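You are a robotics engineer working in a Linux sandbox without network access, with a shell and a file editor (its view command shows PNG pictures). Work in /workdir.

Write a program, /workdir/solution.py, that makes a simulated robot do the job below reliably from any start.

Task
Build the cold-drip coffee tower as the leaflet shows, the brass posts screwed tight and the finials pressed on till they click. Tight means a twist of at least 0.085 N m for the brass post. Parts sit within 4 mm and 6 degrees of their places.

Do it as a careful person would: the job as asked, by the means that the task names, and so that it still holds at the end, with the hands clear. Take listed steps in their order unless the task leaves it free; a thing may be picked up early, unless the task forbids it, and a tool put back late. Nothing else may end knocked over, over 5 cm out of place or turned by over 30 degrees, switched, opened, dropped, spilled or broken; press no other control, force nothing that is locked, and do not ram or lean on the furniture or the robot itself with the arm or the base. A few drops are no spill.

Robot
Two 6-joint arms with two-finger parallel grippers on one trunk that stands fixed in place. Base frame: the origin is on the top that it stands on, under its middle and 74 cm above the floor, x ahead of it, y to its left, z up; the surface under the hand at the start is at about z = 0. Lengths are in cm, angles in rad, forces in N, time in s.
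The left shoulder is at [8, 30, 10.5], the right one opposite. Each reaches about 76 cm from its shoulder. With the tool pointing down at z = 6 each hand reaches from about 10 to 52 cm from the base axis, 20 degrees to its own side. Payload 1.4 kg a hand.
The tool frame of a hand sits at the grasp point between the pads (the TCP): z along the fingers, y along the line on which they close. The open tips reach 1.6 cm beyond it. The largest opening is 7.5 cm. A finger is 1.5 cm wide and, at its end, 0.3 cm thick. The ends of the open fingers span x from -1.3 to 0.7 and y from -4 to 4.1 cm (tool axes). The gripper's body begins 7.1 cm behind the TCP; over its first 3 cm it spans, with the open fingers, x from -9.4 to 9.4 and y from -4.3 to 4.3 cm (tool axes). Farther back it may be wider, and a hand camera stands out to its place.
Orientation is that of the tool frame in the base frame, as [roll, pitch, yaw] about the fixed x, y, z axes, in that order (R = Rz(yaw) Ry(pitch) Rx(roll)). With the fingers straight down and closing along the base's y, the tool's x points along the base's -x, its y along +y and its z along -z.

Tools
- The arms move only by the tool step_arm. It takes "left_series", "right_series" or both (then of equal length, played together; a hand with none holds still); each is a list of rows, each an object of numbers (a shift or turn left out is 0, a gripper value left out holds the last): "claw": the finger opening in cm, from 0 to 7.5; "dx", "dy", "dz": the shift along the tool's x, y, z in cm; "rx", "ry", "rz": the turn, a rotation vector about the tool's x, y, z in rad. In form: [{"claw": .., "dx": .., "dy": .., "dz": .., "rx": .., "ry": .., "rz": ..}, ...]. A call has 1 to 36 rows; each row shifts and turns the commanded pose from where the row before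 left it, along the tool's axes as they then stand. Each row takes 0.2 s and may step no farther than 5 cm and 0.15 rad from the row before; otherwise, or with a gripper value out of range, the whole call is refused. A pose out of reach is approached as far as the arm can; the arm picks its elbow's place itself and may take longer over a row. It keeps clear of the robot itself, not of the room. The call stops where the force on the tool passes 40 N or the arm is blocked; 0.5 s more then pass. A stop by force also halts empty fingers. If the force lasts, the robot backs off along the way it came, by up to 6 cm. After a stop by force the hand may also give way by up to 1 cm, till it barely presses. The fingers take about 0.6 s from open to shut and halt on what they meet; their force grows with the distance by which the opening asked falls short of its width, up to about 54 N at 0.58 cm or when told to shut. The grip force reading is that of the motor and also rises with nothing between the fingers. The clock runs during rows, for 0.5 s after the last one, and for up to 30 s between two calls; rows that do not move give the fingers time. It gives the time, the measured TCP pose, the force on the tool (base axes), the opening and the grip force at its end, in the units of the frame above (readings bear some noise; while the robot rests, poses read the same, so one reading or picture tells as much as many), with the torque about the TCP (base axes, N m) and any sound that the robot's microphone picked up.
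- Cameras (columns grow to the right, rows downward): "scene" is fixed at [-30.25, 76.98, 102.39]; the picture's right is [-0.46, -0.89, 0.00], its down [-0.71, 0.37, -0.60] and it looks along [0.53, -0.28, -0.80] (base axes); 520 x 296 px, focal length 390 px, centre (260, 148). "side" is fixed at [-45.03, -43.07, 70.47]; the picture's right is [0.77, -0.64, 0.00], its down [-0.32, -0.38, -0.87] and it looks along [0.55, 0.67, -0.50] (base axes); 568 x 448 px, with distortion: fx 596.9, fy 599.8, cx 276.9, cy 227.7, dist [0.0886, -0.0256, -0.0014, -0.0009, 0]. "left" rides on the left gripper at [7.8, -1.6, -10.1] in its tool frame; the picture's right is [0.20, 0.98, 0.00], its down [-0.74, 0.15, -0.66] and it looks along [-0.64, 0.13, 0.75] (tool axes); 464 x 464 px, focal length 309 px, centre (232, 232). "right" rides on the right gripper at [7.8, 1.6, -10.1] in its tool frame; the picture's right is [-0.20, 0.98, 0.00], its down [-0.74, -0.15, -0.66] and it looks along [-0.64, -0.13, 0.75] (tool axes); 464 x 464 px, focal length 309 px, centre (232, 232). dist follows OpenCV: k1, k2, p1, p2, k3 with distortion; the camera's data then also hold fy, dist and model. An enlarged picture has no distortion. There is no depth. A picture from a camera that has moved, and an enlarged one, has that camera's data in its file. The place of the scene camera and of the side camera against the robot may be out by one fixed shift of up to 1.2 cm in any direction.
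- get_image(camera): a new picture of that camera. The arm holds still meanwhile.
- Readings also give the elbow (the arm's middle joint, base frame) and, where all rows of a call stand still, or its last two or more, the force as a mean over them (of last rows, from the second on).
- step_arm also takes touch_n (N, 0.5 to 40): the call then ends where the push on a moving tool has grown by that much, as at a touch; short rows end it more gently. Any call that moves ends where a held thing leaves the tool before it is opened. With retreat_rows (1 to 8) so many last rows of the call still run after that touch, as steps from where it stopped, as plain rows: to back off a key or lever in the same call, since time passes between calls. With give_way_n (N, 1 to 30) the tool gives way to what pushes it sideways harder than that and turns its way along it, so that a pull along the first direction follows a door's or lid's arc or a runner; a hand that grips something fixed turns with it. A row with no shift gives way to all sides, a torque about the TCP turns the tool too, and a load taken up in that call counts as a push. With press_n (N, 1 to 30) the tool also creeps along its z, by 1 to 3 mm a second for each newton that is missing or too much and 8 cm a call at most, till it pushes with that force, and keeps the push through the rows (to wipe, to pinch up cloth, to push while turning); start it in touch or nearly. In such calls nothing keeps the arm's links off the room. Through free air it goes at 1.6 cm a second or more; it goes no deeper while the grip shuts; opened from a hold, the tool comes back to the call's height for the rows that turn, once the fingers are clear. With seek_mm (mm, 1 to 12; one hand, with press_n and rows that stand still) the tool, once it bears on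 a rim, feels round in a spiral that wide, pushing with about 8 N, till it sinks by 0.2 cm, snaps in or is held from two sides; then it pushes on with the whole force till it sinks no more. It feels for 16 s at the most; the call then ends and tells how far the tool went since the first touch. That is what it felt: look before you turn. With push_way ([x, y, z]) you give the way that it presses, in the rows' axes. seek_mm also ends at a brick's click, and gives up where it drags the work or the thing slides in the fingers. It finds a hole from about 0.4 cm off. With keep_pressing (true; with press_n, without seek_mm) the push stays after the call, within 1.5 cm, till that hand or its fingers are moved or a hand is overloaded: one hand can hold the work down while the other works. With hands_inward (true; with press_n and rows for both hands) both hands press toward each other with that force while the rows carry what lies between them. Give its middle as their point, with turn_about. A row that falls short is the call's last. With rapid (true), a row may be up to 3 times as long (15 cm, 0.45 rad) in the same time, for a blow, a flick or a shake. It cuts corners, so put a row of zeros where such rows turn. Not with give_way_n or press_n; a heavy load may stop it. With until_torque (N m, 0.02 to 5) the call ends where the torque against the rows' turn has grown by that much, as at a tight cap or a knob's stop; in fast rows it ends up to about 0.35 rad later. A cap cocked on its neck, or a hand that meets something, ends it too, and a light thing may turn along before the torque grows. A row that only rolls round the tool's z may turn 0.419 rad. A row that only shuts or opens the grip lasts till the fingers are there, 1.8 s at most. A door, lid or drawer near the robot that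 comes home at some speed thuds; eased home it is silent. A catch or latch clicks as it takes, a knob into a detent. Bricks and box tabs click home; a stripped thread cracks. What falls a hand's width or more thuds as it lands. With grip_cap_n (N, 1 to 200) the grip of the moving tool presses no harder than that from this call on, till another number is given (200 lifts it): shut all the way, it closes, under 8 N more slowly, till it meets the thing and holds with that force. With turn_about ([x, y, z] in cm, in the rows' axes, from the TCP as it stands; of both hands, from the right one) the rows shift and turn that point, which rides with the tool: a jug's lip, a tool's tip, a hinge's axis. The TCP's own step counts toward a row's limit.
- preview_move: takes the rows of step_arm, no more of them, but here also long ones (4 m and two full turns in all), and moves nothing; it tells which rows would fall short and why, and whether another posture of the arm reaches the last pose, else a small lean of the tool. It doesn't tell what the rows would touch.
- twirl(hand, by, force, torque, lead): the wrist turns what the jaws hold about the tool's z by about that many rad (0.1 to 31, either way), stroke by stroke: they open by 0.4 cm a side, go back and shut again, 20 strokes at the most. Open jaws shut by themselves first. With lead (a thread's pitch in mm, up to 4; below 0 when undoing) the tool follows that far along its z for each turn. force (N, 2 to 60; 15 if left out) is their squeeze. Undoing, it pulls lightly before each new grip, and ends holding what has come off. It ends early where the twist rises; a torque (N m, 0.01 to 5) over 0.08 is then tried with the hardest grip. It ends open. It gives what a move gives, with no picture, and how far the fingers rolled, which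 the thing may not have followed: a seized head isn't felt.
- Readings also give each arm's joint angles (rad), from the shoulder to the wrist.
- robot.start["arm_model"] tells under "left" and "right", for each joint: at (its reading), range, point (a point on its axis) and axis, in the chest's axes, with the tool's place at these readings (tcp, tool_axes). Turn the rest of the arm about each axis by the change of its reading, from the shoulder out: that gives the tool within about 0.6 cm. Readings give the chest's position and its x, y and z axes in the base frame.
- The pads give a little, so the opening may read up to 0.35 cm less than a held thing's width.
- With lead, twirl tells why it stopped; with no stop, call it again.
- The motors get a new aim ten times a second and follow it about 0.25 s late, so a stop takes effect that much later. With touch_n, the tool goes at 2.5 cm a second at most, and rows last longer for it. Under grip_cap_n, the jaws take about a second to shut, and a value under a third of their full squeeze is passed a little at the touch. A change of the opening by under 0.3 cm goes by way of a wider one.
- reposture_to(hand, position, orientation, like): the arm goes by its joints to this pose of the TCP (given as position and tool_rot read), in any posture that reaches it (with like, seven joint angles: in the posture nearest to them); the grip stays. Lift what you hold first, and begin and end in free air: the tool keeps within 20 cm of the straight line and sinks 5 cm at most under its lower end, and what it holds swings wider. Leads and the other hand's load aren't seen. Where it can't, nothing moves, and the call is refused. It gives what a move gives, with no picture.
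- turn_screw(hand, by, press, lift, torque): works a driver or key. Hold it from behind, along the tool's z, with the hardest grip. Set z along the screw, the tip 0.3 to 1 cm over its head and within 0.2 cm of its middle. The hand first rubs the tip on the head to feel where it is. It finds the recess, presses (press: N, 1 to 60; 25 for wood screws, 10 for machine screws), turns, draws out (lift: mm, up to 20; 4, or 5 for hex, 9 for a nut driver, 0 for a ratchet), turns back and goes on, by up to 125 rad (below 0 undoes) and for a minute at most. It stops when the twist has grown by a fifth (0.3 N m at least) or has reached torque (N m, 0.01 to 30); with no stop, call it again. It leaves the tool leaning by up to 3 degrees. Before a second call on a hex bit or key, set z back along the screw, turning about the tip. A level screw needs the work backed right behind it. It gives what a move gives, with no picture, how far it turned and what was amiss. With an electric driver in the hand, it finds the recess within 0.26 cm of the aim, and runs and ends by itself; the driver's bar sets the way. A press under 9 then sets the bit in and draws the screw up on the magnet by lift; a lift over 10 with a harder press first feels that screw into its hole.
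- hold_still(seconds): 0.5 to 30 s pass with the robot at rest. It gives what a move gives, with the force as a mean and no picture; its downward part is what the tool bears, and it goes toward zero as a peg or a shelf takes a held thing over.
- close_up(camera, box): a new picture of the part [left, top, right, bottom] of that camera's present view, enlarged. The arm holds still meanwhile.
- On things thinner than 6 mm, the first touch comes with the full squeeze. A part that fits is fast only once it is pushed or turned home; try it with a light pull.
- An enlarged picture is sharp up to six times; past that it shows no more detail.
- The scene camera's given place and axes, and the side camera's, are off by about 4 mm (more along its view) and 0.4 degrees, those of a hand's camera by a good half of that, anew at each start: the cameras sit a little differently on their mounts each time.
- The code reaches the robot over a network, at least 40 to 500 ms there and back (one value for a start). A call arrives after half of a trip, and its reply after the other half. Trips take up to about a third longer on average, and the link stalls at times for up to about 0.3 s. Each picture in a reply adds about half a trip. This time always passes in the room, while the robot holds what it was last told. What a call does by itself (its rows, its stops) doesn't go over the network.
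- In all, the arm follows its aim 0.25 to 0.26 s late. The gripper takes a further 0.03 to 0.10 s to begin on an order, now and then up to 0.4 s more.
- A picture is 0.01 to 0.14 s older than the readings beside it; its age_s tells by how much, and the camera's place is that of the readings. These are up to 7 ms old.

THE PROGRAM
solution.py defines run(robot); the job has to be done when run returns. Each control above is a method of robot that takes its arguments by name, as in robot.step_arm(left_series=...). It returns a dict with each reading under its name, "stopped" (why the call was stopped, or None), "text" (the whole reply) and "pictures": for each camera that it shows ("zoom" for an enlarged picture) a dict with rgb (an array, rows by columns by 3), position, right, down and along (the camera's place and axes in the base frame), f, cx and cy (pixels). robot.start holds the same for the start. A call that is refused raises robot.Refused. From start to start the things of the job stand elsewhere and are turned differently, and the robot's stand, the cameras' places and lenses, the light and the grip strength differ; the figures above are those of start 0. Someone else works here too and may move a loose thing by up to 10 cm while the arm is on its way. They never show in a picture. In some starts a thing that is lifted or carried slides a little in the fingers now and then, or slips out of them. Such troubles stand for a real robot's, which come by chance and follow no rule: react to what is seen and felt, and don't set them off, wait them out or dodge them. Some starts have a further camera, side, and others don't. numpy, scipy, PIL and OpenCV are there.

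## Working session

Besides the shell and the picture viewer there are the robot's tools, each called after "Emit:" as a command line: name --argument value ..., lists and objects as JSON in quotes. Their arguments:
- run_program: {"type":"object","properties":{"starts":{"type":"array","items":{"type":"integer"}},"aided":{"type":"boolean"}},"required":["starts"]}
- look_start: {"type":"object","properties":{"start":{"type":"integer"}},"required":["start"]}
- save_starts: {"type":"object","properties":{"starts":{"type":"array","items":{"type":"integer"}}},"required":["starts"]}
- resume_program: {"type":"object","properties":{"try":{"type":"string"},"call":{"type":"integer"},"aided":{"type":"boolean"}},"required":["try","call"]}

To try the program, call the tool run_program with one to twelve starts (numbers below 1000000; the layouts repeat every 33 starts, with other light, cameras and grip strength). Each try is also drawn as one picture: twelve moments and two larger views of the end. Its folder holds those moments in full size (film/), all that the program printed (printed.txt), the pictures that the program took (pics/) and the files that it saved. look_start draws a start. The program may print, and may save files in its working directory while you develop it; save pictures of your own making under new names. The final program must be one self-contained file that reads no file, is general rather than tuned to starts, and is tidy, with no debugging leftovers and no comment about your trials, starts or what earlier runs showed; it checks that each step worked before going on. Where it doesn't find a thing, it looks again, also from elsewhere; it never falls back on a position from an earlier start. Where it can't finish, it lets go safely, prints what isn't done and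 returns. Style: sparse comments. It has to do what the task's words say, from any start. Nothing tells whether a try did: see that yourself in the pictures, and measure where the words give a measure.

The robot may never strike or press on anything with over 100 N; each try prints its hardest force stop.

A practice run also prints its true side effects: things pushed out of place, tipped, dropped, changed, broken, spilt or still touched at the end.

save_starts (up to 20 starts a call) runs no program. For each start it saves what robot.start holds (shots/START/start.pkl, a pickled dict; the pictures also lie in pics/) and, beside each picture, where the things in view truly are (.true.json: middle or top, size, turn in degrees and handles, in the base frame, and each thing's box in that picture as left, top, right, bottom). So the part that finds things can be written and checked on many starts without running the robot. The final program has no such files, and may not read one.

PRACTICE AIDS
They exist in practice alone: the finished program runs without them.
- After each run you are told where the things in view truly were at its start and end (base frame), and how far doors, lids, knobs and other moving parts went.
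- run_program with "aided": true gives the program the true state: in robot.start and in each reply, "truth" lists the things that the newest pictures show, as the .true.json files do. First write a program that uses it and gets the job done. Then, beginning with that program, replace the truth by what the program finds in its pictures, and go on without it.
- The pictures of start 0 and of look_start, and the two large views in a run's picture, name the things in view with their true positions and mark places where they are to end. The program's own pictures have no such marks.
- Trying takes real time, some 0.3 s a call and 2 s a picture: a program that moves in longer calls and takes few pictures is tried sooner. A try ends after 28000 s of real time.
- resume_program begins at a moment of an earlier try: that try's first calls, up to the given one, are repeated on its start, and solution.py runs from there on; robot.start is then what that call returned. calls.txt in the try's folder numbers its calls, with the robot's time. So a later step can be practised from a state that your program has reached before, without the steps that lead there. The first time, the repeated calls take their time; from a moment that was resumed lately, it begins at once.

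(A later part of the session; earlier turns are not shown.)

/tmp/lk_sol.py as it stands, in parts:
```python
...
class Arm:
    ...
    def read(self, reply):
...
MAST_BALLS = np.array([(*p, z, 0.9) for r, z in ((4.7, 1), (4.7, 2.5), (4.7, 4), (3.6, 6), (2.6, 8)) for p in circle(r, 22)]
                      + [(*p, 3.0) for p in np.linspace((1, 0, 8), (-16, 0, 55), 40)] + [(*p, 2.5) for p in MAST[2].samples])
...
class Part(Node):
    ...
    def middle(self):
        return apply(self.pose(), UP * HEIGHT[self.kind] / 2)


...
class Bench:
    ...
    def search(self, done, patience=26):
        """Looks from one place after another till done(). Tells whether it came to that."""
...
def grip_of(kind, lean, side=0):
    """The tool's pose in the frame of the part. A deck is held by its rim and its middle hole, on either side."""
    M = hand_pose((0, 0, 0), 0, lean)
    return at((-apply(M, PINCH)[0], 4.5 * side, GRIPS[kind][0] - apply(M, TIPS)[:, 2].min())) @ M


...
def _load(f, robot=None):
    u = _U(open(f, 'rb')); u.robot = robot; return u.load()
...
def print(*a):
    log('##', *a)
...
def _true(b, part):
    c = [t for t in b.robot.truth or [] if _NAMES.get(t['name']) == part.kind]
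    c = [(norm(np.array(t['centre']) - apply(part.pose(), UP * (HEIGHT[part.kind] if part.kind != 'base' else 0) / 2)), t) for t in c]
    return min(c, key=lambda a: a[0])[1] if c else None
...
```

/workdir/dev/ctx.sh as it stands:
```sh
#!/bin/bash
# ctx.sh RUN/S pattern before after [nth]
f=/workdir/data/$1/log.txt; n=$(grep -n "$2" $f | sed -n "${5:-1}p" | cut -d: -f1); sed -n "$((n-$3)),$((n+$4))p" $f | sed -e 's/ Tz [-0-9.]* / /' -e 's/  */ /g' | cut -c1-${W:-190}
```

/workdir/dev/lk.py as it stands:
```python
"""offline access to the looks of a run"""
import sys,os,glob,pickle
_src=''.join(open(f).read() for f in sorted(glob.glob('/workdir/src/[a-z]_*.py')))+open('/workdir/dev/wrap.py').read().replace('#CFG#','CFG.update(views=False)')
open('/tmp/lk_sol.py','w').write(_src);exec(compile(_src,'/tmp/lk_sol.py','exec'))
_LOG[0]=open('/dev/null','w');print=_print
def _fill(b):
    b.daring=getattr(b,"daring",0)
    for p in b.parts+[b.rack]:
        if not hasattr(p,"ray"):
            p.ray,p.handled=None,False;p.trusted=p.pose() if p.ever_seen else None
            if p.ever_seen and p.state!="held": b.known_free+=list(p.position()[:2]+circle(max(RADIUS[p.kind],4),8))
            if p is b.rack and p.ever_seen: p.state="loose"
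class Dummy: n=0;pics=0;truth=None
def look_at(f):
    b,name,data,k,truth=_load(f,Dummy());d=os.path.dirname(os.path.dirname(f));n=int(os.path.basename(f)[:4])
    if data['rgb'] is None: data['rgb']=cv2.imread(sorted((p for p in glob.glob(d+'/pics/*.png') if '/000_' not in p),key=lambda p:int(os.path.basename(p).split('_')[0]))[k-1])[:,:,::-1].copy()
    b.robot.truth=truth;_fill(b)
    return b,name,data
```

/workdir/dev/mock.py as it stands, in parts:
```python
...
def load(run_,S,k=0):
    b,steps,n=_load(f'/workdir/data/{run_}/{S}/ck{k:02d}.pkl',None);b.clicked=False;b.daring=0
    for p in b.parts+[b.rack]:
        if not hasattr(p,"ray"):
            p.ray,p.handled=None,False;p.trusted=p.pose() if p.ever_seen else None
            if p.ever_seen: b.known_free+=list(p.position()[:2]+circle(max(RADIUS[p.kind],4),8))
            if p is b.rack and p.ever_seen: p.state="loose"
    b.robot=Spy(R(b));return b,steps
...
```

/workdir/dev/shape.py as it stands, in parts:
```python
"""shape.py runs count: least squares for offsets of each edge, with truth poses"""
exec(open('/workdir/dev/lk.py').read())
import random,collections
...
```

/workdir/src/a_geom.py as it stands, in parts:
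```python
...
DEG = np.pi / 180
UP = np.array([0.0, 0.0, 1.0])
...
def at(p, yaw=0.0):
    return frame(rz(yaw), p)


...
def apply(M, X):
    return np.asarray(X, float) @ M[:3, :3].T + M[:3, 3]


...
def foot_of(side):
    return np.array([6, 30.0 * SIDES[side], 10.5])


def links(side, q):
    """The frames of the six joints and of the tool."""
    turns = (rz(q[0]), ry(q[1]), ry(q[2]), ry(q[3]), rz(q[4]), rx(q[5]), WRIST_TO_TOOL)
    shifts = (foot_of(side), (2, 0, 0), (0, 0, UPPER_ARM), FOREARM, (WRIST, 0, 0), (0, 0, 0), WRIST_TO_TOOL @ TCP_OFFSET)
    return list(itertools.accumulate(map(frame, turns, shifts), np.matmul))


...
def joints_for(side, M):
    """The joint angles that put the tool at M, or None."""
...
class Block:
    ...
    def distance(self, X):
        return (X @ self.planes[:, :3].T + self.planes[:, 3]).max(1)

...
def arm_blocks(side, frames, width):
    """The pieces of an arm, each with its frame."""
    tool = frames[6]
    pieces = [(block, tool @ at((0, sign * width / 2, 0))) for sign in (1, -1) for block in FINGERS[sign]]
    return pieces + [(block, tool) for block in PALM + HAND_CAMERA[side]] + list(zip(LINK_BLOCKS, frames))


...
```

```bash
cd /workdir && export OMP_NUM_THREADS=1; python dev/bias.py 026 & cat src/d_see.py; wait
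```

```text
# ---------------------------------------------------------------- finding things

# log(red / green), log(blue / green) and log(green), each against the table's: the mean and the spread
GLASS, STEEL = ((-0.11, 0.01, -0.28), (0.05, 0.07, 0.35)), ((0.01, -0.08, -0.25), (0.06, 0.16, 0.55))
BRASS, WALNUT = ((0.36, -1.4, -0.55), (0.18, 0.45, 0.45)), ((0.43, -0.48, -0.6), (0.13, 0.16, 0.45))
COLOURS = {
    'base': WALNUT, 'deck': WALNUT, 'brass': BRASS, 'valve': BRASS, 'finial': BRASS, 'filter': STEEL, 'spreader': STEEL,
    'beaker': GLASS, 'narrow': GLASS, 'wide': GLASS, 'lid': ((0.24, -0.44, -0.07), (0.08, 0.14, 0.3)),
    'black': ((0.05, -0.05, -1.8), (0.25, 0.25, 0.5)), 'collar': ((0.03, -0.05, -1.1), (0.1, 0.18, 0.55)),
}
STANDS_AT = {'deck': 1.4, **{kind: place[2] for kind, place in RACK}}
STEP, CELL = 0.3, 16
CORNER = np.array([-10.0, -72.0])
CELLS = np.array(list(itertools.product(range(18), range(35))))
SPOTS = np.c_[CORNER + (CELLS + 0.5) * CELL * STEP, np.full(len(CELLS), 1.0)]
REACHED = (SPOTS[:, 0] > -5) & (np.min([norm(SPOTS[:, :2] - foot_of(side)[:2], axis=1) for side in SIDES], 0) < 68)


def tint(rgb):
    logs = np.log(rgb + 6)
    return np.stack([logs[..., 0] - logs[..., 1], logs[..., 2] - logs[..., 1], logs[..., 1]], -1)


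def unhidden(X, eye, blocks, margin):
    clear = np.ones(len(X), bool)
    for block, M in blocks:
        A = inverse(M)
        clear[clear] = ~block.hides(apply(A, X[clear]), apply(A, eye), margin)
    return clear


def inner_points(kind):
    _, _, z0, z1, r, _, bore, _ = max(SHAPES[kind], key=lambda s: s[4] * (s[3] - s[2] + s[4] + s[6]))
    if kind == 'valve':
        return np.outer([2, 3.5, 5, 6.5, 7.9, 8.6], UP)
    if z1 - z0 > r:
        return np.c_[circle(0.3 * r, 8), np.linspace(z0, z1, 10)[1:-1]]
    return np.c_[circle((r + max(bore, 0.3 * r)) / 2, 8), np.full(8, z1)]


def standing(z):
    return [at(UP * z)]


def lying(kind):
    """The poses in which a part may lie with its middle over the origin."""
    M = frame(ry(LYING[kind]), (-np.sin(LYING[kind]) * HEIGHT[kind] / 2, 0, lift_of(kind, LYING[kind])))
    return [frame(rz(yaw)) @ M for yaw in np.arange(0, 360, 4 if HEIGHT[kind] > 8 else 10) * DEG]


def peaks(scores, poses, count):
    """The best scores that stand out from their neighbours, each with its pose."""
    best = scores.max(0)
    index = np.argwhere((best > 0.25) & (best == cv2.dilate(best, np.ones((9, 9)))))
    index = index[np.argsort(-best[tuple(index.T)])[:count]]
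    return [(best[i, j], at((*(CORNER + (i * STEP, j * STEP)), 0)) @ poses[np.argmax(scores[:, i, j])]) for i, j in index]


class Scan:
    """How well a part, at each point of the table, fits one picture."""

    def __init__(self, picture, blocks, table):
        self.picture, self.C = picture, picture.camera.pose()
        eye = self.C[:3, 3]
        pixels = np.stack(np.meshgrid(*[np.arange(0, n, 6) + 3.0 for n in picture.size]), -1)
        clear = unhidden(picture.on_plane(pixels.reshape(-1, 2), 1.0), eye, blocks, 0.2).reshape(pixels.shape[:2])
        self.clear = np.kron(clear, np.ones((6, 6), bool))[:picture.size[1], :picture.size[0]] & picture.known
        self.clear[[0, -1]] = self.clear[:, [0, -1]] = False
        uv, depth = picture.project(SPOTS, self.C)
        reach = 4 * picture.focal[0] / np.maximum(depth, 5)
        near = (np.abs(uv - picture.size / 2) < picture.size / 2 + reach[:, None]).all(1)
        self.shown, self.tints = near & (depth > 5) & (depth < 0.3 * picture.focal[0]), tint(picture.smooth) - table

    def likeness(self, kind, x, y):
        mean, sigma = np.float32(COLOURS[kind])
        return np.exp(-0.3 * (((self.tints[y, x] - mean) / sigma) ** 2).sum(-1))

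    def pixels(self, places, offsets):
        K = np.c_[np.diag(self.picture.focal), self.picture.centre]
        K = np.vstack([K, UP]) @ self.C[:3, :3].T
        h = np.float32(K @ (places - self.C[:3, 3]).T)[:, :, None] + np.float32(K @ offsets.T)[:, None]
        depth = np.maximum(h[2], 1)
        return [np.clip(h[k] / depth, 0, self.picture.size[k] - 1).astype(int) for k in (0, 1)]

    def colour(self, kind, places, offsets):
        x, y = self.pixels(places, offsets)
        seen = self.clear[y, x]
        return (self.likeness(kind, x, y) * seen).sum(1) / np.maximum(seen.sum(1), 0.6 * seen.shape[1])

    def scores(self, kind, poses, cells=REACHED):
        scores = np.zeros((len(poses), *(CELLS.max(0) + 1) * CELL), np.float32)
        grid, inner = np.array(list(itertools.product(range(CELL), repeat=2))), [apply(M, inner_points(kind)) for M in poses]
        for cell in CELLS[cells & self.shown]:
            index = cell * CELL + grid
            places = np.c_[CORNER + index * STEP, np.zeros(len(index))]
            if len(poses) > 1 and self.colour(kind, places, apply(poses[0], [UP * HEIGHT[kind] / 2])).max() < 0.15:
                continue
            for layer, M, offsets in zip(scores, poses, inner):
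                colour = self.colour(kind, places, offsets)
                likely = colour > 0.2
                if likely.any():
                    layer[tuple(index[likely].T)] = self.edges(kind, places[likely], M) * np.sqrt(colour[likely])
        return scores

    def edges(self, kind, places, M):
        middle = places.mean(0)
        eye = apply(inverse(M), self.C[:3, 3] - middle)
        X, way = outline(kind, eye, norm(eye), 0.12 * max(RADIUS[kind], 2) + 0.1)
        shown = ~hidden_by(kind, X, eye) & (norm(X[:, :2], axis=1) > 6 if RADIUS[kind] > 6 else True)
        X, way = apply(M, X[shown]), way[shown] @ M[:3, :3].T
        along = self.picture.project(middle + X + 0.01 * way, self.C)[0] - self.picture.project(middle + X, self.C)[0]
        scale = 2 ** int(np.clip(np.log2(STEP * self.picture.focal[0] / norm(eye) / 1.6), 0, 2))
        maps = self.picture.edge_maps(scale)
        x, y = self.pixels(places, X)
        seen = self.clear[y, x]
        strength = maps[direction_bin(along[:, ::-1] * [-1, 1]), np.minimum(y // scale, maps.shape[1] - 1),
                        np.minimum(x // scale, maps.shape[2] - 1)]
        return (strength * seen).sum(1) / np.maximum(seen.sum(1), 0.75 * len(X))

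    def rack_poses(self, members):
        """The best fitting pose of the rack with these (kind, place) on it."""
        scores = {kind: self.scores(kind, standing(STANDS_AT[kind])) for kind in {kind for kind, _ in members}}
        maps = {kind: cv2.dilate(layers[0], np.ones((2, 2))) for kind, layers in scores.items()}
        poses = np.array([peak @ at((0, 0, 0), yaw) @ at((-place[0], -place[1], 0)) for kind, place in members
                          for _, peak in peaks(scores[kind], standing(0), 4) for yaw in np.arange(0, 360, 2) * DEG])
        if not len(poses):
            return []
        total = 0
        for kind, place in members:
            index = np.round(((poses @ np.r_[place, 1])[:, :2] - CORNER) / STEP).astype(int)
            total = total + maps[kind][tuple(np.clip(index, 0, np.array(maps[kind].shape) - 1).T)]
        return [poses[np.argmax(total)]] if total.max() > 0.25 * len(members) else []
brass 9 mean [ 0.05 -0.01 -0.03] sd [0.12 0.06 0.05] max [0.23 0.1  0.1 ] lean 22
collar 11 mean [ 0.01 -0.01 -0.04] sd [0.06 0.04 0.03] max [0.1  0.06 0.08] lean 23
deck 22 mean [-0.03  0.    0.01] sd [0.04 0.04 0.04] max [0.11 0.09 0.08] lean 30
narrow 11 mean [ 0.12  0.   -0.04] sd [0.04 0.03 0.04] max [0.18 0.06 0.09] lean 29
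filter 11 mean [ 0.16  0.02 -0.11] sd [0.05 0.05 0.03] max [0.22 0.11 0.14] lean 28
spreader 11 mean [ 0.06  0.02 -0.12] sd [0.07 0.04 0.03] max [0.2  0.09 0.17] lean 27
black 22 mean [ 0.05  0.01 -0.  ] sd [0.08 0.04 0.04] max [0.2  0.11 0.09] lean 28
finial 12 mean [ 0.02  0.01 -0.01] sd [0.13 0.04 0.05] max [0.36 0.1  0.11] lean 37
wide 10 mean [ 0.03  0.01 -0.06] sd [0.06 0.04 0.03] max [0.14 0.07 0.12] lean 39
valve 11 mean [-0.09 -0.02  0.  ] sd [0.2  0.03 0.06] max [0.61 0.07 0.11] lean 40
lid 8 mean [ 0.    0.01 -0.  ] sd [0.03 0.05 0.03] max [0.04 0.11 0.05] lean 46
```

```bash
cd /workdir && awk '/^STEP 17/{p=1} p' data/026/31/log.txt | grep -n "^##\|^STEP\|^ > \(take\|set_down\|tighten\|find_tower\|put_aside\|lose\)\|^ < \(confirm\|plan\|lower F\)\|heard\|peek" | awk '/peek/{k++; next} {if(k) print "   peeks",k; k=0; print}' | cut -c1-190
```

```text
1:STEP 17 valve call 595 t 1200.8 cpu 109
4: < plan [St(l valve h37 lean45 cost0.4 at [28.84 49.16  1.1 ]) .. St(l valve h-30 lean45 cost0.7 at [36.61 16.92 21.11])]  cpu0.5
5: > take St(l valve h37 lean45 cost0.4 at [28.84 49.16  1.1 ])
14: > set_down St(l valve h-30 lean45 cost0.7 at [36.61 16.92 21.11])
15:   604 t1220 step l n16   [34.35, 22.71, 41.15] F [0.6, 0.7, 3.2] Tz -0.04 w 0.0 41.3 stopped in row 13 (left hand): the held thing left the tool; the commanded pose is now the measured o
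16: > lose Part(valve [36.7  21.76 31.75] tilt 12.1)
17:## the valve slipped out of the fingers; trying again
   peeks 3
29:## no way to carry the valve; trying again
32:## no way to carry the valve; trying again
35: < plan [St(l valve h6 lean-43 cost8.9 at [38.   26.75  1.07]) tilt94 .. St(l valve h-60 lean-43 cost6.9 at [28.35 -6.47  1.03]) tilt93]  cpu0.6
36: > take St(l valve h6 lean-43 cost8.9 at [38.   26.75  1.07]) tilt94
44: > set_down St(l valve h-60 lean-43 cost7.3 at [28.35 -6.47  1.03]) tilt93
61: < plan [St(r valve h120 lean73 cost7.6 at [28.35 -6.47  1.12]) tilt94 .. St(r valve h30 lean73 cost2.4 at [36.57 16.86 21.13])]  cpu0.3
62: > take St(r valve h120 lean73 cost7.6 at [28.35 -6.47  1.12]) tilt94
73: > set_down St(r valve h42 lean74 cost2.2 at [36.57 16.86 21.13])
   peeks 2
105: > lose Part(valve [36.59 16.87 21.15] tilt 0.2)
106:## the valve does not sit in its place; trying again
   peeks 20
170: > lose Part(valve [46.82 40.14  0.94] tilt 93.6)
   peeks 13
212:## the valve is not found; trying again
   peeks 19
272: > lose Part(valve [36.23 28.18  0.97] tilt 91.8)
   peeks 3
282: > lose Part(valve [37.06 27.86  1.12] tilt 92.1)
   peeks 3
293: > lose Part(valve [33.55 27.67  0.87] tilt 92.1)
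   peeks 7
316: > lose Part(valve [33.63 28.1   0.96] tilt 93.6)
   peeks 5
332: > lose Part(valve [36.04 28.38  0.82] tilt 92.4)
   peeks 4
347:## the valve is not found; trying again
   peeks 3
356: > lose Part(valve [35.95 28.99  0.66] tilt 94.4)
   peeks 15
404: > lose Part(valve [35.49 27.68  1.  ] tilt 90.8)
   peeks 17
460:## the valve is not found; trying again
   peeks 31
561:## the valve is not found; trying again
   peeks 6
579: > lose Part(valve [34.04 28.03  0.97] tilt 92.0)
   peeks 12
618: > lose Part(valve [33.73 28.48  0.97] tilt 97.3)
```

```bash
cd /workdir && awk '/^STEP 2 /{p=1} /^STEP 3 /{p=0} p' data/026/29/log.txt | grep -n "^##\|^STEP\|^ > \(take\|set_down\|tighten\|find_tower\|put_aside\|lose\)\|^ < \(confirm\|plan\|lower F\)\|heard\|peek" | awk '/peek/{k++; next} {if(k) print "   peeks",k; k=0; print}' | cut -c1-190; awk '/^STEP 3 /{p=1} /^STEP 4 /{p=0} p' data/026/31/log.txt | grep -n "^##\|^STEP\|^ > \(take\|set_down\|tighten\|find_tower\|put_aside\|lose\)\|^ < \(confirm\|plan\|lower F\)\|heard\|peek" | awk '/peek/{k++; next} {if(k) print "   peeks",k; k=0; print}' | cut -c1-190
```

```text
1:STEP 2 brass call 140 t 330.7 cpu 22
4: < plan [St(r brass h47 lean22 cost0.9 at [28.18 10.6   0.8 ]) .. St(r brass h23 lean22 cost0.4 at [ 33.87 -17.37   2.69])]  cpu0.7
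5: > take St(r brass h47 lean22 cost0.9 at [28.18 10.6   0.8 ])
12: > lose Part(brass [28.23 10.55  9.37] tilt 0.1)
13:## the brass slipped out of the fingers; trying again
   peeks 6
33: > lose Part(brass [ 15.59 -11.48   1.57] tilt 0.2)
   peeks 4
45: > lose Part(brass [38.78 47.58  0.61] tilt 90.7)
   peeks 4
58: > lose Part(brass [34.37 38.68  0.95] tilt 98.0)
   peeks 7
81: > lose Part(brass [17.4  -9.36  1.75] tilt 1.3)
   peeks 7
105: > lose Part(brass [16.23  7.22  0.98] tilt 93.5)
   peeks 13
147:## the brass is not found; trying again
   peeks 15
198:## no way to carry the brass; trying again
201: < plan [St(r brass h18 lean22 cost0.4 at [ 33.79 -15.96   2.4 ]) .. St(r brass h-26 lean22 cost0.6 at [ 35.6 -40.8   0. ])]  cpu0.8
202: > take St(r brass h18 lean22 cost0.4 at [ 33.79 -15.96   2.4 ])
209: > set_down St(r brass h-50 lean22 cost0.6 at [ 35.6 -40.8   0. ])
227: < plan [St(r brass h-32 lean16 cost0.4 at [ 35.6 -40.8   0. ]) .. St(r brass h46 lean16 cost0.5 at [ 33.87 -17.38   2.7 ])]  cpu0.9
228: > take St(r brass h-32 lean16 cost0.4 at [ 35.6 -40.8   0. ])
236: > put_aside right
237: > set_down St(r brass h-2 lean16 cost0.6 at [ 35.6 -40.8   0. ])
253:## the brass has to be taken anew; trying again
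256: < plan [St(r brass h-8 lean28 cost0.6 at [ 35.6 -40.8   0. ]) .. St(r brass h46 lean28 cost0.4 at [ 33.86 -17.36   2.7 ])]  cpu0.9
257: > take St(r brass h-8 lean28 cost0.6 at [ 35.6 -40.8   0. ])
265: > set_down St(r brass h16 lean28 cost0.4 at [ 33.82 -17.35   2.7 ])
291: < confirm None miss [ 0.03  0.01 -0.08] tilt 0.7 cpu0.3
292: > tighten Part(brass [ 33.77 -17.34   2.62] tilt 0.6)
294: < plan_strokes St(r brass h54 lean4 cost0.9 at [ 33.78 -17.34   2.62])[134.5 -65.5]  cpu0.4
1:STEP 3 beaker call 212 t 532.1 cpu 31
4: < plan [St(r beaker h24 lean22 cost0.5 at [ 38.44 -13.43   0.03]) .. St(r beaker h78 lean22 cost0.6 at [11.6  7.2  0. ])]  cpu2.4
5: > take St(r beaker h24 lean22 cost0.5 at [ 38.44 -13.43   0.03])
11:## the beaker has to be taken in another way; trying again
   peeks 1
17: < plan [St(r beaker h-12 lean16 cost0.6 at [ 40.42 -22.89   0.  ]) .. St(r beaker h90 lean16 cost0.6 at [11.6  7.2  0. ])]  cpu2.3
18: > take St(r beaker h-12 lean16 cost0.6 at [ 40.42 -22.89   0.  ])
26: > set_down St(r beaker h72 lean16 cost0.7 at [11.6  7.2  0. ])
46: < plan [St(l beaker h-78 lean0 cost0.3 at [11.6  7.2  0. ]) .. St(l beaker h-0 lean0 cost1.3 at [36.49 17.01  1.24])]  cpu1.5
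47: > take St(l beaker h-78 lean0 cost0.3 at [11.6  7.2  0. ])
57:## the left arm was stopped: stopped in row 7 (left hand): the held thing left the tool; the commanded pose is now the measured one; trying again
58: > set_down St(l beaker h-0 lean-1 cost1.4 at [36.5  17.06  1.24])
60: > lose Part(beaker [36.36 16.67 15.23] tilt 18.1)
61:## the beaker slipped out of the fingers; trying again
   peeks 5
80: < plan [St(l beaker h-72 lean0 cost0.4 at [10.72  5.91  0.06]) .. St(l beaker h-0 lean0 cost1.8 at [36.49 17.07  1.23])]  cpu1.6
81: > take St(l beaker h-72 lean0 cost0.4 at [10.72  5.91  0.06])
89: > put_aside left
90: > set_down St(l beaker h-42 lean-0 cost0.4 at [11.6  7.2  0. ])
106:## the beaker has to be taken anew; trying again
109: < plan [St(l beaker h-90 lean4 cost0.3 at [11.6  7.2  0. ]) .. St(l beaker h-0 lean4 cost2.7 at [36.49 17.07  1.23])]  cpu1.5
110: > take St(l beaker h-90 lean4 cost0.3 at [11.6  7.2  0. ])
118: > set_down St(l beaker h-0 lean4 cost2.4 at [36.47 17.    1.23])
138: < confirm None miss [-0.04  0.03 -0.  ] tilt 0.0 cpu0.4
```

```bash
cd /workdir && W=200 dev/ctx.sh 026/29 "brass slipped" 10 6; echo; W=200 dev/ctx.sh 026/29 "no way to carry the brass" 8 12; echo;  W=200 dev/ctx.sh 026/31 "valve does not sit" 34 0;
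```

```text
 > plan Place(brass [28.18 10.6 0.8 ]) Place(brass [ 33.87 -17.37 2.69])
 < plan [St(r brass h47 lean22 cost0.9 at [28.18 10.6 0.8 ]) .. St(r brass h23 lean22 cost0.4 at [ 33.87 -17.37 2.69])] cpu0.7
 > take St(r brass h47 lean22 cost0.9 at [28.18 10.6 0.8 ])
 141 t334 step l n4 [34.37, 30.04, 50.05] F [-0.8, -0.5, -3.9] w 3.3 0.0 
 142 t338 step r n16 claw 4.1 [28.23, 9.69, 17.55] F [-2.9, -5.3, -3.5] w 4.08 0.0 
 143 look right f309 cpu0.2 deckL:0.92/87 deckL:0.95/88 brassL:0.84/90 blackL:0.92/28 blackL:0.89/67 valveL:0.92/71 
 144 t340 step r n8 [28.06, 9.73, 9.04] F [3.2, 4.8, 1.6] w 4.08 0.1 
 145 t341 step r n1 claw 0.0 {'grip_cap_n': 200} [28.06, 9.77, 9.05] F [-1.2, -2.3, 0.2] w 1.58 60.2 
 146 t343 step r n7 [28.29, 9.35, 17.59] F [-4.4, -5.8, -4.8] w 0.72 59.7 
 > lose Part(brass [28.23 10.55 9.37] tilt 0.1)
## the brass slipped out of the fingers; trying again
 > peek 
 147 t346 step r n7 [29.38, -7.06, 20.2] F [3.0, 2.2, 2.0] w 0.72 59.7 
 148 look right f309 cpu4.0 baseB:0.95/13 deckL:0.86/28 deckL:0.71/90 brassB:0.92/91 blackL:0.88/100 blackL:0.89/76 blackL:0.86/74 valveL:0.86/100 MISSING brass
 > peek 
 149 t354 step l n13 [24.65, 16.09, 16.68] F [-1.1, 0.8, -0.1] w 3.3 0.0 
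 150 look left f309 cpu2.4 deckL:0.89/56 deckL:0.89/73 blackL:0.90/45 blackL:0.79/100 blackL:0.86/100 valveL:0.77/100 MISSING brass

 > peek 
 286 t682 step l n9 [10.5, -1.11, 22.96] F [0.3, -2.7, 3.1] w 3.3 0.2 
 287 look left f309 cpu0.4 baseB:0.91/92 collaL:0.85/68 lidL:0.88/69 beakeL:0.85/46 narroL:0.79/29 wideL:0.86/15 spreaL:0.76/100 filteL:0.80/100 finiaL:0.83/82 finiaL:0.95/100 brassB:0.90/70 brassB:0.
 > peek None 60 [ 0.69 -0.56 -0.45]
 288 t686 step r n17 [30.87, -14.29, 15.37] F [-3.3, -2.7, -2.1] w 0.02 35.2 
 289 look right f309 cpu0.2 baseB:0.88/63 deckL:0.91/39 deckL:0.93/31 collaL:0.67/21 filteL:0.89/100 finiaL:0.90/57 brassB:0.93/100 brassL:0.89/100 brassB:0.91/35 blackL:0.92/100 blackL:0.87/70 blackL
 > carry Place(brass [ 33.79 -15.96 2.4 ]) Place(brass [ 33.87 -17.37 2.7 ])
 > plan Place(brass [ 33.79 -15.96 2.4 ]) Place(brass [ 33.87 -17.37 2.7 ])
## no way to carry the brass; trying again
 > carry Place(brass [ 33.79 -15.96 2.4 ]) Place(brass [ 35.6 -40.8 0. ])
 > plan Place(brass [ 33.79 -15.96 2.4 ]) Place(brass [ 35.6 -40.8 0. ])
 < plan [St(r brass h18 lean22 cost0.4 at [ 33.79 -15.96 2.4 ]) .. St(r brass h-26 lean22 cost0.6 at [ 35.6 -40.8 0. ])] cpu0.8
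 > take St(r brass h18 lean22 cost0.4 at [ 33.79 -15.96 2.4 ])
 290 t692 step l n6 [5.86, 9.04, 21.19] F [-0.1, -1.4, 1.9] w 3.3 0.0 
 291 t695 step r n12 claw 4.1 [33.38, -16.32, 17.61] F [-0.3, 0.2, -0.4] w 4.04 0.0 
 292 look right f309 cpu0.2 baseB:0.93/41 deckL:0.92/39 collaL:0.86/100 narroL:0.73/81 wideL:0.74/66 brassB:0.91/93 brassL:0.81/100 brassB:0.91/100 
 293 t698 step r n8 [33.38, -16.09, 10.32] F [-0.1, -0.7, 0.7] w 4.04 0.0 
 294 t699 step r n1 claw 0.0 {'grip_cap_n': 200} [33.39, -16.1, 10.29] F [-1.3, -1.7, 1.6] w 1.61 59.8 
 295 t701 step r n6 [33.35, -16.24, 17.53] F [-2.9, -1.3, -3.6] w 1.61 60.1 
 > set_down St(r brass h-50 lean22 cost0.6 at [ 35.6 -40.8 0. ])
 296 t704 step r n11 [35.29, -40.27, 17.0] F [-2.6, 1.8, -5.1] w 1.61 60.0 

 637 t1306 step r n9 [25.53, -1.58, 14.0] F [0.2, 0.6, -2.0] w 0.87 53.0 
 > set_down St(r valve h42 lean74 cost2.2 at [36.57 16.86 21.13])
 638 t1309 step l n10 [30.54, 44.55, 50.25] F [0.1, -0.7, 2.8] w 3.36 0.1 
 639 t1315 step r n29 [36.86, 15.18, 36.26] F [-0.1, -1.7, -0.9] w 0.87 53.3 
 640 look right f309 cpu0.2 valveH:0.81/76 
 held est-true [-0.27 0.14 -0.04] tilt est 0.4 true 1 true [36.5, 16.9, 33.5]
 641 t1318 step r n5 [37.12, 14.92, 31.82] F [3.4, 5.6, 3.8] w 0.87 52.8 
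 642 t1320 step r n5 [37.01, 15.14, 30.51] F [2.5, 4.9, 2.6] w 0.87 52.4 
 643 look right f772 cpu0.3 wideB:0.58/37 finiaB:0.86/22 finiaB:0.74/10 valveH:0.87/9 
 held est-true [ 0.01 -0.01 0. ] tilt est 1.2 true 2 true [36.5, 16.9, 27.6]
 644 t1322 step r n2 [36.94, 15.07, 30.67] F [1.9, 3.7, 1.2] w 0.87 53.3 
 645 look right f772 cpu0.3 wideB:0.60/36 finiaB:0.88/22 finiaB:0.77/6 valveH:0.91/9 
 held est-true [-0.01 -0.04 -0.03] tilt est 0.5 true 1 true [36.6, 16.8, 27.8]
 646 t1323 step r n2 [36.86, 15.17, 30.67] F [1.7, 3.2, 0.6] w 0.87 53.0 
 647 look right f772 cpu0.3 wideB:0.62/36 finiaB:0.80/22 finiaB:0.80/5 valveH:0.93/9 
 held est-true [-0.05 -0.05 -0.02] tilt est 0.3 true 1 true [36.6, 16.9, 27.8]
 < line_up None off [-0.01 -0.05 1.94] h 1.94 tilt 0.3 cpu0.9
 648 t1326 step r n4 [36.9, 15.06, 30.19] F [2.4, 4.4, 3.3] w 0.87 53.4 
 649 t1327 step r n2 [37.03, 15.1, 29.81] F [3.3, 5.4, 2.3] w 0.87 53.2 
 650 t1329 step r n5 [36.9, 15.13, 29.12] F [2.5, 4.5, 2.7] w 0.87 52.8 
 651 t1330 step r n4 [36.96, 15.2, 28.7] F [2.3, 3.2, 2.4] w 0.87 53.2 
 652 t1331 step r n2 [36.98, 15.25, 28.68] F [2.2, 3.9, 3.1] w 0.87 52.7 
 < lower True off [ 0.06 0.11 -0.01] h -0.01 tilt 0.4 cpu0.0
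 653 t1333 step r n1 claw 2.4 [36.94, 15.33, 28.82] F [-2.2, -3.4, -1.6] w 2.37 0.0 
 654 t1335 step r n6 [37.13, 15.1, 37.16] F [-3.5, -6.1, -5.2] w 2.37 0.0 
 > confirm right Part(valve [36.55 16.88 21.14] tilt 0.2) Place(valve [36.55 16.87 21.14])
 655 look right f309 cpu0.1 REJECTED 
 > peek None 45
 656 t1338 step r n9 [23.93, -7.2, 27.25] F [1.9, 2.7, 2.7] w 2.37 0.0 
 657 look right f309 cpu0.6 baseB:0.92/80 deckB:0.88/61 deckB:0.94/50 beakeB:0.95/22 narroB:0.90/22 wideB:0.72/29 spreaB:0.84/36 finiaB:0.87/100 brassB:0.79/27 brassB:0.87/55 brassB:0.62/31 blackB:0.8
 > peek None 45
 658 t1341 step r n7 [21.69, -12.15, 18.25] F [1.2, 0.9, 2.4] w 2.37 0.1 
 659 look right f309 cpu0.5 baseB:0.90/77 deckB:0.81/38 deckB:0.94/18 collaB:0.84/45 lidL:0.88/31 beakeB:0.89/35 narroB:0.70/8 brassB:0.88/53 brassB:0.90/61 brassB:0.73/38 blackB:0.95/50 blackB:0.89/2
 > lose Part(valve [36.59 16.87 21.15] tilt 0.2)
## the valve does not sit in its place; trying again
```

```bash
cd /workdir && cat dev/exp7.py; ls runs/025_start16; head -c 1500 runs/025_start16/printed.txt; W=220 dev/ctx.sh 026/31 "held thing left" 3 5
```

```text
def run(robot):
    b = Builder(robot); rng = np.random.default_rng(1); out = []
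    for arm in b.arms.values():
        b.play(arm, [arm.q - (0, 0.22, 0, 0, 0, 0)], claw=3.5)
    n = 0
    while n < 900:
        arm = b.arms['left' if n % 2 else 'right']
        if not hasattr(arm, 'sp'):
            arm.sp = Space(arm, np.array([[100., 0, 0]]), np.array([[100., 0, 0]]), np.array([[1., 0, -200]]), 0.03)
            arm.sp.stand, arm.sp.offsets, arm.sp.to_arm = np.eye(4), np.zeros(6), np.eye(4)
        sp = arm.sp
        near_mast = n % 3 == 0
        a, r = rng.uniform(-2.0, 2.0), rng.uniform(8, 22)
        p = (0 if near_mast else arm.foot * [1, 1, 0]) + np.array([r * np.cos(a), r * np.sin(a), rng.uniform(2, 12)])
        M = hand_pose(p, bearing(arm.side, p) + rng.uniform(-2, 2), rng.uniform(-25, 40) * DEG)
        q = sp.aim(M)
        if q is None: continue
        room = sp.rooms(q, 3.5)
        if not -3 < room[0] < 2.5 or room[2] < 0: continue
        # a way in from a roomy posture with the same swing and roll
        via = q.copy(); via[1:4] = (0.0, 0.1, 1.3)
        poses = [links(arm.side, arm.q + u * (via - arm.q))[6] for u in np.linspace(0, 1, 5)[1:]] + [links(arm.side, via + u * (q - via))[6] for u in np.linspace(0, 1, 4)[1:]]
        rows, A = [], arm.command
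        for B in poses:
            D = inverse(A) @ B; A = B
            rows.append(dict(zip(('dx', 'dy', 'dz', 'rx', 'ry', 'rz'), map(float, np.r_[D[:3, 3], rotvec(D[:3, :3])]))))
        try: t = robot.preview_move(**{arm.side + '_series': rows})['text']
        except robot.Refused as e: t = 'REFUSED ' + str(e)
        out.append((arm.side, q, room, t)); n += 1
    pickle.dump(out, open('prev.pkl', 'wb'))
    _print(out[0][3][:300])
calls.txt
film
film.png
pics
prev.pkl
printed.txt
solution.py
every row is in reach
 245 t598 step l n5 [10.39, 6.6, 8.34] F [0.0, -0.1, 0.8] w 7.54 0.1 
 246 t600 step l n2 [10.33, 6.88, 8.29] F [0.5, -1.8, 1.0] w 7.54 0.1 
 247 t602 step l n1 claw 0.0 {'grip_cap_n': 25} [10.2, 6.98, 8.34] F [1.6, -3.6, 0.7] w 5.44 22.2 
 248 t604 step l n7 [10.65, 6.99, 17.26] F [0.4, -2.9, 1.9] w 2.74 0.0 stopped in row 7 (left hand): the held thing left the tool; the commanded pose is now the measured one stopped in row 7 (left hand): the held thing l
## the left arm was stopped: stopped in row 7 (left hand): the held thing left the tool; the commanded pose is now the measured one; trying again
 > set_down St(l beaker h-0 lean-1 cost1.4 at [36.5 17.06 1.24])
 249 t609 step l n18 [33.73, 16.42, 22.86] F [1.0, 0.8, 0.2] w 0.0 1.3 
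 > lose Part(beaker [36.36 16.67 15.23] tilt 18.1)
## the beaker slipped out of the fingers; trying again
```

```bash
cd /workdir && export OMP_NUM_THREADS=1; cat > my/sc.py <<'E'
exec(open('/workdir/dev/lk.py').read())
import re,collections
D=pickle.load(open('runs/025_start16/prev.pkl','rb'))
print(collections.Counter(re.sub(r'[\d.]+','#',d[3])[:150] for d in D).most_common(8))
def dists(side,q):
    fr=links(side,q);pieces=arm_blocks(side,fr,3.5);foot=foot_of(side)
    tg={'foot':foot-np.outer(np.arange(-2,10.1,1),UP),'upper':apply(fr[1],np.outer(range(2,28,2),UP)),'mast':None}
    names=['f1','f2','f3','f4','palm','motor','cam','arm','l0','l1','fore','wrist'];out={}
    for n,(b,M) in zip(names,pieces):
        if n in('l0','l1'): continue
        n='fing' if n[0]=='f' and n!='fore' else n
        for t,P in tg.items():
            if n=='fore' and t=='upper': continue
            d=(b.distance((MAST_BALLS[:,:3]-M[:3,3])@M[:3,:3])-MAST_BALLS[:,3]).min() if P is None else b.distance((P-M[:3,3])@M[:3,:3]).min()-5
            out[n,t]=min(out.get((n,t),99),d)
    return out
for side,p,h,lean,kind,dz in [('left',(5.48,9.15,0),-66,45,'lid',0),('left',(22.91,28.98,1.12),-36,45,'valve',0),('left',(22.91,28.98,1.12),-36,45,'valve',1),('right',(14.52,-33.41,0),-54,10,'filter',3)]:
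    q=joints_for(side,at(np.array(p)+UP*dz,h*DEG)@grip_of(kind,lean*DEG));d=dists(side,q)
    print(q,[(k,round(v,1)) for k,v in sorted(d.items(),key=lambda kv:kv[1])[:4]])
R=[(dists(s,q),'body' in t,q,t) for s,q,room,t in D if 'body' in t or 'every row' in t]
by=collections.defaultdict(list)
for d,bad,q,t in R:
    k=min(d,key=d.get);by[k].append((d[k],bad))
for k,v in by.items():
    v=np.array(v);print(k,len(v),'bad',np.percentile(v[v[:,1]==1,0],[50,90,100]) if v[:,1].any() else '-',int(v[:,1].sum()),'ok',np.percentile(v[v[:,1]==0,0],[0,10,50]) if (v[:,1]==0).any() else '-')
E
python my/sc.py | cut -c1-900
```

```text
[('every row is in reach', 456), ("left hand would fall short: row # (row #: the arm would meet the robot's body; short by # cm and # rad; no clear posture reaches the last pose from he", 104), ("right hand would fall short: row # (row #: the arm would meet the robot's body; short by # cm and # rad; no clear posture reaches the last pose from h", 95), ("right hand would fall short: row #, #, #, # (row #: the arm would meet the robot's body; short by # cm and # rad; another posture of the arm reaches t", 62), ("left hand would fall short: row #, #, #, # (row #: the arm would meet the robot's body; short by # cm and # rad; another posture of the arm reaches th", 62), ("left hand would fall short: row #, #, #, # (row #: the arm would meet the robot's body; short by # cm and # rad; no clear posture reaches the last pos", 27), ("right hand would fall short: row #, #, #, # (row #: the arm woul
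[-1.91 -0.72  1.25  0.42  0.5  -0.59] [(('palm', 'mast'), np.float64(1.5)), (('fing', 'mast'), np.float64(2.2)), (('wrist', 'mast'), np.float64(2.9)), (('palm', 'foot'), np.float64(3.2))]
[ 0.44 -0.84  0.93  1.03 -0.67  0.91] [(('cam', 'upper'), np.float64(0.7)), (('arm', 'upper'), np.float64(1.1)), (('cam', 'foot'), np.float64(1.1)), (('arm', 'foot'), np.float64(1.2))]
[ 0.44 -0.84  0.89  1.07 -0.67  0.91] [(('cam', 'upper'), np.float64(0.7)), (('cam', 'foot'), np.float64(1.1)), (('arm', 'upper'), np.float64(1.3)), (('arm', 'foot'), np.float64(1.5))]
[-0.44 -0.75  0.9   1.27 -0.08  0.49] [(('cam', 'upper'), np.float64(-0.2)), (('cam', 'foot'), np.float64(0.1)), (('palm', 'upper'), np.float64(0.1)), (('fing', 'upper'), np.float64(0.4))]
('fore', 'mast') 39 bad [-1.05  1.66  2.1 ] 35 ok [-0.2   0.01  0.69]
('palm', 'upper') 141 bad [-1.41  0.86  2.08] 68 ok [-1.93 -0.84  0.64]
('arm', 'mast') 1 bad [-2.69 -2.69 -2.69] 1 ok -
('cam', 'upper') 275 bad [-1.8   0.39  1.26] 100 ok [-3.27 -1.86 -0.24]
('wrist', 'mast') 103 bad [-0.87  1.22  2.29] 88 ok [-1.37 -1.13  0.41]
('cam', 'mast') 52 bad [-1.07  0.85  1.46] 20 ok [-1.78 -1.17  0.45]
('fing', 'upper') 125 bad [-1.17  1.19  2.01] 68 ok [-1.65 -0.45  0.95]
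('palm', 'mast') 62 bad [-0.64  1.05  1.96] 19 ok [-1.39 -0.41  1.01]
('cam', 'foot') 13 bad [-2.32 -1.55 -1.32] 7 ok [-1.21 -1.18 -0.74]
('fing', 'mast') 42 bad [0.29 1.49 1.55] 15 ok [-1.57 -0.49  0.4 ]
('fing', 'foot') 17 bad [-1.47 -1.01 -0.49] 10 ok [-0.64 -0.63  0.19]
('arm', 'upper') 13 bad [0.48 1.31 1.65] 4 ok [0.68 0.74 1.99]
('palm', 'foot') 16 bad [-1.53 -0.15  0.22] 9 ok [-1.53 -1.27  0.03]
('arm', 'foot') 1 bad - 0 ok [1.38 1.38 1.38]
```

```bash
cd /workdir && export OMP_NUM_THREADS=1; python - <<'E'
src=open('my/sc.py').read().replace("if 'body' in t or 'every row' in t]","if 'body' in t and 'no clear' in t and re.search('short: row [78]',t) or 'every row' in t]").replace("print(collections","0 and print(collections")
exec(src)
print([t for s,q,r,t in D if 'another' in t][:2])
for d,bad,q,t in sorted([r for r in R if r[1]],key=lambda r:-min(r[0].values()))[:14]:
    print(q,[(k,round(float(v),1)) for k,v in sorted(d.items(),key=lambda kv:kv[1])[:3]],re.search('short by (\S+)',t)[1])
E
```

```text
[-1.91 -0.72  1.25  0.42  0.5  -0.59] [(('palm', 'mast'), np.float64(1.5)), (('fing', 'mast'), np.float64(2.2)), (('wrist', 'mast'), np.float64(2.9)), (('palm', 'foot'), np.float64(3.2))]
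[ 0.44 -0.84  0.93  1.03 -0.67  0.91] [(('cam', 'upper'), np.float64(0.7)), (('arm', 'upper'), np.float64(1.1)), (('cam', 'foot'), np.float64(1.1)), (('arm', 'foot'), np.float64(1.2))]
[ 0.44 -0.84  0.89  1.07 -0.67  0.91] [(('cam', 'upper'), np.float64(0.7)), (('cam', 'foot'), np.float64(1.1)), (('arm', 'upper'), np.float64(1.3)), (('arm', 'foot'), np.float64(1.5))]
[-0.44 -0.75  0.9   1.27 -0.08  0.49] [(('cam', 'upper'), np.float64(-0.2)), (('cam', 'foot'), np.float64(0.1)), (('palm', 'upper'), np.float64(0.1)), (('fing', 'upper'), np.float64(0.4))]
('fore', 'mast') 6 bad [-0.62 -0.37 -0.31] 2 ok [-0.2   0.01  0.69]
('palm', 'upper') 121 bad [-1.53  0.12  0.92] 48 ok [-1.93 -0.84  0.64]
('cam', 'upper') 241 bad [-1.96 -0.58  1.2 ] 66 ok [-3.27 -1.86 -0.24]
('fing', 'upper') 108 bad [-1.23  1.18  2.01] 51 ok [-1.65 -0.45  0.95]
('palm', 'mast') 46 bad [-2.01 -1.53 -1.41] 3 ok [-1.39 -0.41  1.01]
('cam', 'foot') 13 bad [-2.32 -1.55 -1.32] 7 ok [-1.21 -1.18 -0.74]
('wrist', 'mast') 15 bad - 0 ok [-1.37 -1.13  0.41]
('fing', 'mast') 27 bad - 0 ok [-1.57 -0.49  0.4 ]
('fing', 'foot') 17 bad [-1.47 -1.01 -0.49] 10 ok [-0.64 -0.63  0.19]
('arm', 'upper') 10 bad [-2.43 -2.43 -2.43] 1 ok [0.68 0.74 1.99]
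('palm', 'foot') 14 bad [-1.57 -1.35 -1.23] 7 ok [-1.53 -1.27  0.03]
('cam', 'mast') 36 bad [-2.15 -1.12 -0.85] 4 ok [-1.78 -1.17  0.45]
('arm', 'foot') 1 bad - 0 ok [1.38 1.38 1.38]
["left hand would fall short: row 3, 4, 5, 6, 7 (row 3: the arm would meet the robot's body; short by 3.5 cm and 0.052 rad; another posture of the arm reaches the last pose)", "right hand would fall short: row 4, 5, 6, 7 (row 4: the arm would meet the robot's body; short by 1.3 cm and 0.017 rad; another posture of the arm reaches the last pose)"]
[-1.37 -0.49  0.99  1.08  0.06 -1.56] [(('fing', 'upper'), 2.0), (('fing', 'foot'), 2.9), (('palm', 'upper'), 3.0)] 0.5
[-1.71 -0.4   1.01  1.    0.18  1.34] [(('fing', 'upper'), 2.0), (('wrist', 'mast'), 3.0), (('fing', 'foot'), 3.1)] 0.5
[ 1.46 -0.38  0.93  1.26  0.53 -2.02] [(('fing', 'upper'), 2.0), (('palm', 'upper'), 2.4), (('wrist', 'upper'), 2.6)] 0.9
[-1.29 -0.35  0.99  1.14 -0.58  1.93] [(('fing', 'upper'), 1.7), (('fing', 'foot'), 2.9), (('palm', 'upper'), 3.0)] 1.2
[ 1.11 -0.54  0.98  1.14  0.11  1.46] [(('fing', 'upper'), 1.5), (('palm', 'upper'), 2.3), (('fing', 'foot'), 2.4)] 0.6
[-1.11 -0.49  0.95  1.11 -0.    0.48] [(('cam', 'upper'), 1.2), (('palm', 'upper'), 1.3), (('fing', 'upper'), 1.6)] 0.9
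[-0.97 -0.38  0.92  1.25 -0.31 -0.93] [(('fing', 'upper'), 1.2), (('palm', 'upper'), 1.3), (('fing', 'foot'), 2.2)] 1.8
[-2.11 -0.27  0.79  1.22  0.14  0.69] [(('palm', 'upper'), 0.9), (('fing', 'upper'), 1.1), (('palm', 'foot'), 1.9)] 0.4
[ 1.32 -0.31  0.95  1.    0.09  0.91] [(('fing', 'upper'), 0.9), (('fing', 'foot'), 2.1), (('palm', 'upper'), 2.3)] 1.0
[ 1.07 -0.08  0.79  1.19  0.23  0.59] [(('palm', 'upper'), 0.9), (('fing', 'upper'), 1.2), (('palm', 'foot'), 1.9)] 1.0
[ 1.42 -0.54  1.04  0.91  0.31 -1.08] [(('fing', 'upper'), 0.6), (('fing', 'foot'), 0.9), (('palm', 'upper'), 1.9)] 0.3
[-1.01 -0.61  0.99  0.8  -0.3   0.61] [(('cam', 'upper'), 0.6), (('arm', 'upper'), 0.7), (('arm', 'foot'), 0.7)] 0.3
[ 1.96 -0.4   0.97  1.11 -0.04 -0.4 ] [(('cam', 'upper'), 0.5), (('cam', 'foot'), 1.0), (('arm', 'upper'), 1.0)] 3.6
[-2.07 -0.13  0.74  1.28  0.21  0.57] [(('palm', 'upper'), 0.5), (('fing', 'upper'), 1.4), (('palm', 'foot'), 1.4)] 0.7<stdin>:5: SyntaxWarning: invalid escape sequence '\S'
```

```bash
cd /workdir && export OMP_NUM_THREADS=1; cat > dev/final.py <<'E'
"""final.py RUN: last true place of each built part against the brass posts' centre"""
exec(open('/workdir/dev/lk.py').read())
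for d in sorted(glob.glob(f'/workdir/data/{sys.argv[1]}/*/')):
    seen={};first=None
    for f in sorted(glob.glob(d+'looks/*.pkl'))[-28:]:
        b,name,data,k,truth=_load(f,Dummy());b.robot.truth=truth
        for i,p in enumerate(b.parts):
            if p.state=='built' and p.kind!='base' and (t:=_true(b,p)) and norm(p.middle()-t['centre'])<1.2: seen[i]=(p.kind,np.array(t['centre']),t['tilt'],t['yaw'])
    br=[c for k,c,_,_ in seen.values() if k=='brass']
    if len(br)<3: print(d[-4:],'-');continue
    o=np.mean(br,0)*[1,1,0];out=[]
    for kind in ['beaker','collar','deck','narrow','spreader','black','finial','wide','valve','lid']:
        v=sorted([(c,t) for k,c,t,_ in seen.values() if k==kind],key=lambda a:a[0][2])
        if kind in('black','finial') and len(v)==3: v=[(np.mean([c for c,_ in v],0),max(t for _,t in v))]
        elif kind in('black','finial'): v=[]
        out+=['%s %+.0f%+.0f%s'%(kind[:3],*(10*(c-o))[:2],' t%d'%t if t else '') for c,t in v]
    print(d[-4:],o[:2],' | '.join(out))
E
python dev/final.py 026; python dev/final.py 023
```

```text
/16/ -
/20/ -
/22/ -
/25/ -
/26/ -
/27/ -
/28/ -
/29/ -
/30/ -
/31/ -
/32/ [36.57 -2.93] bea -2+0 | col -2+0 | dec +0-1 | dec +1-1 | nar -1-3 | spr -2-2 | bla +0+0 | wid +1-1 | val +1-1 | lid +1+0
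/43/ -
/13/ -
/14/ -
/15/ -
/16/ -
/17/ -
/18/ -
/19/ -
/20/ -
/21/ -
/22/ -
/23/ -
/24/ -
```

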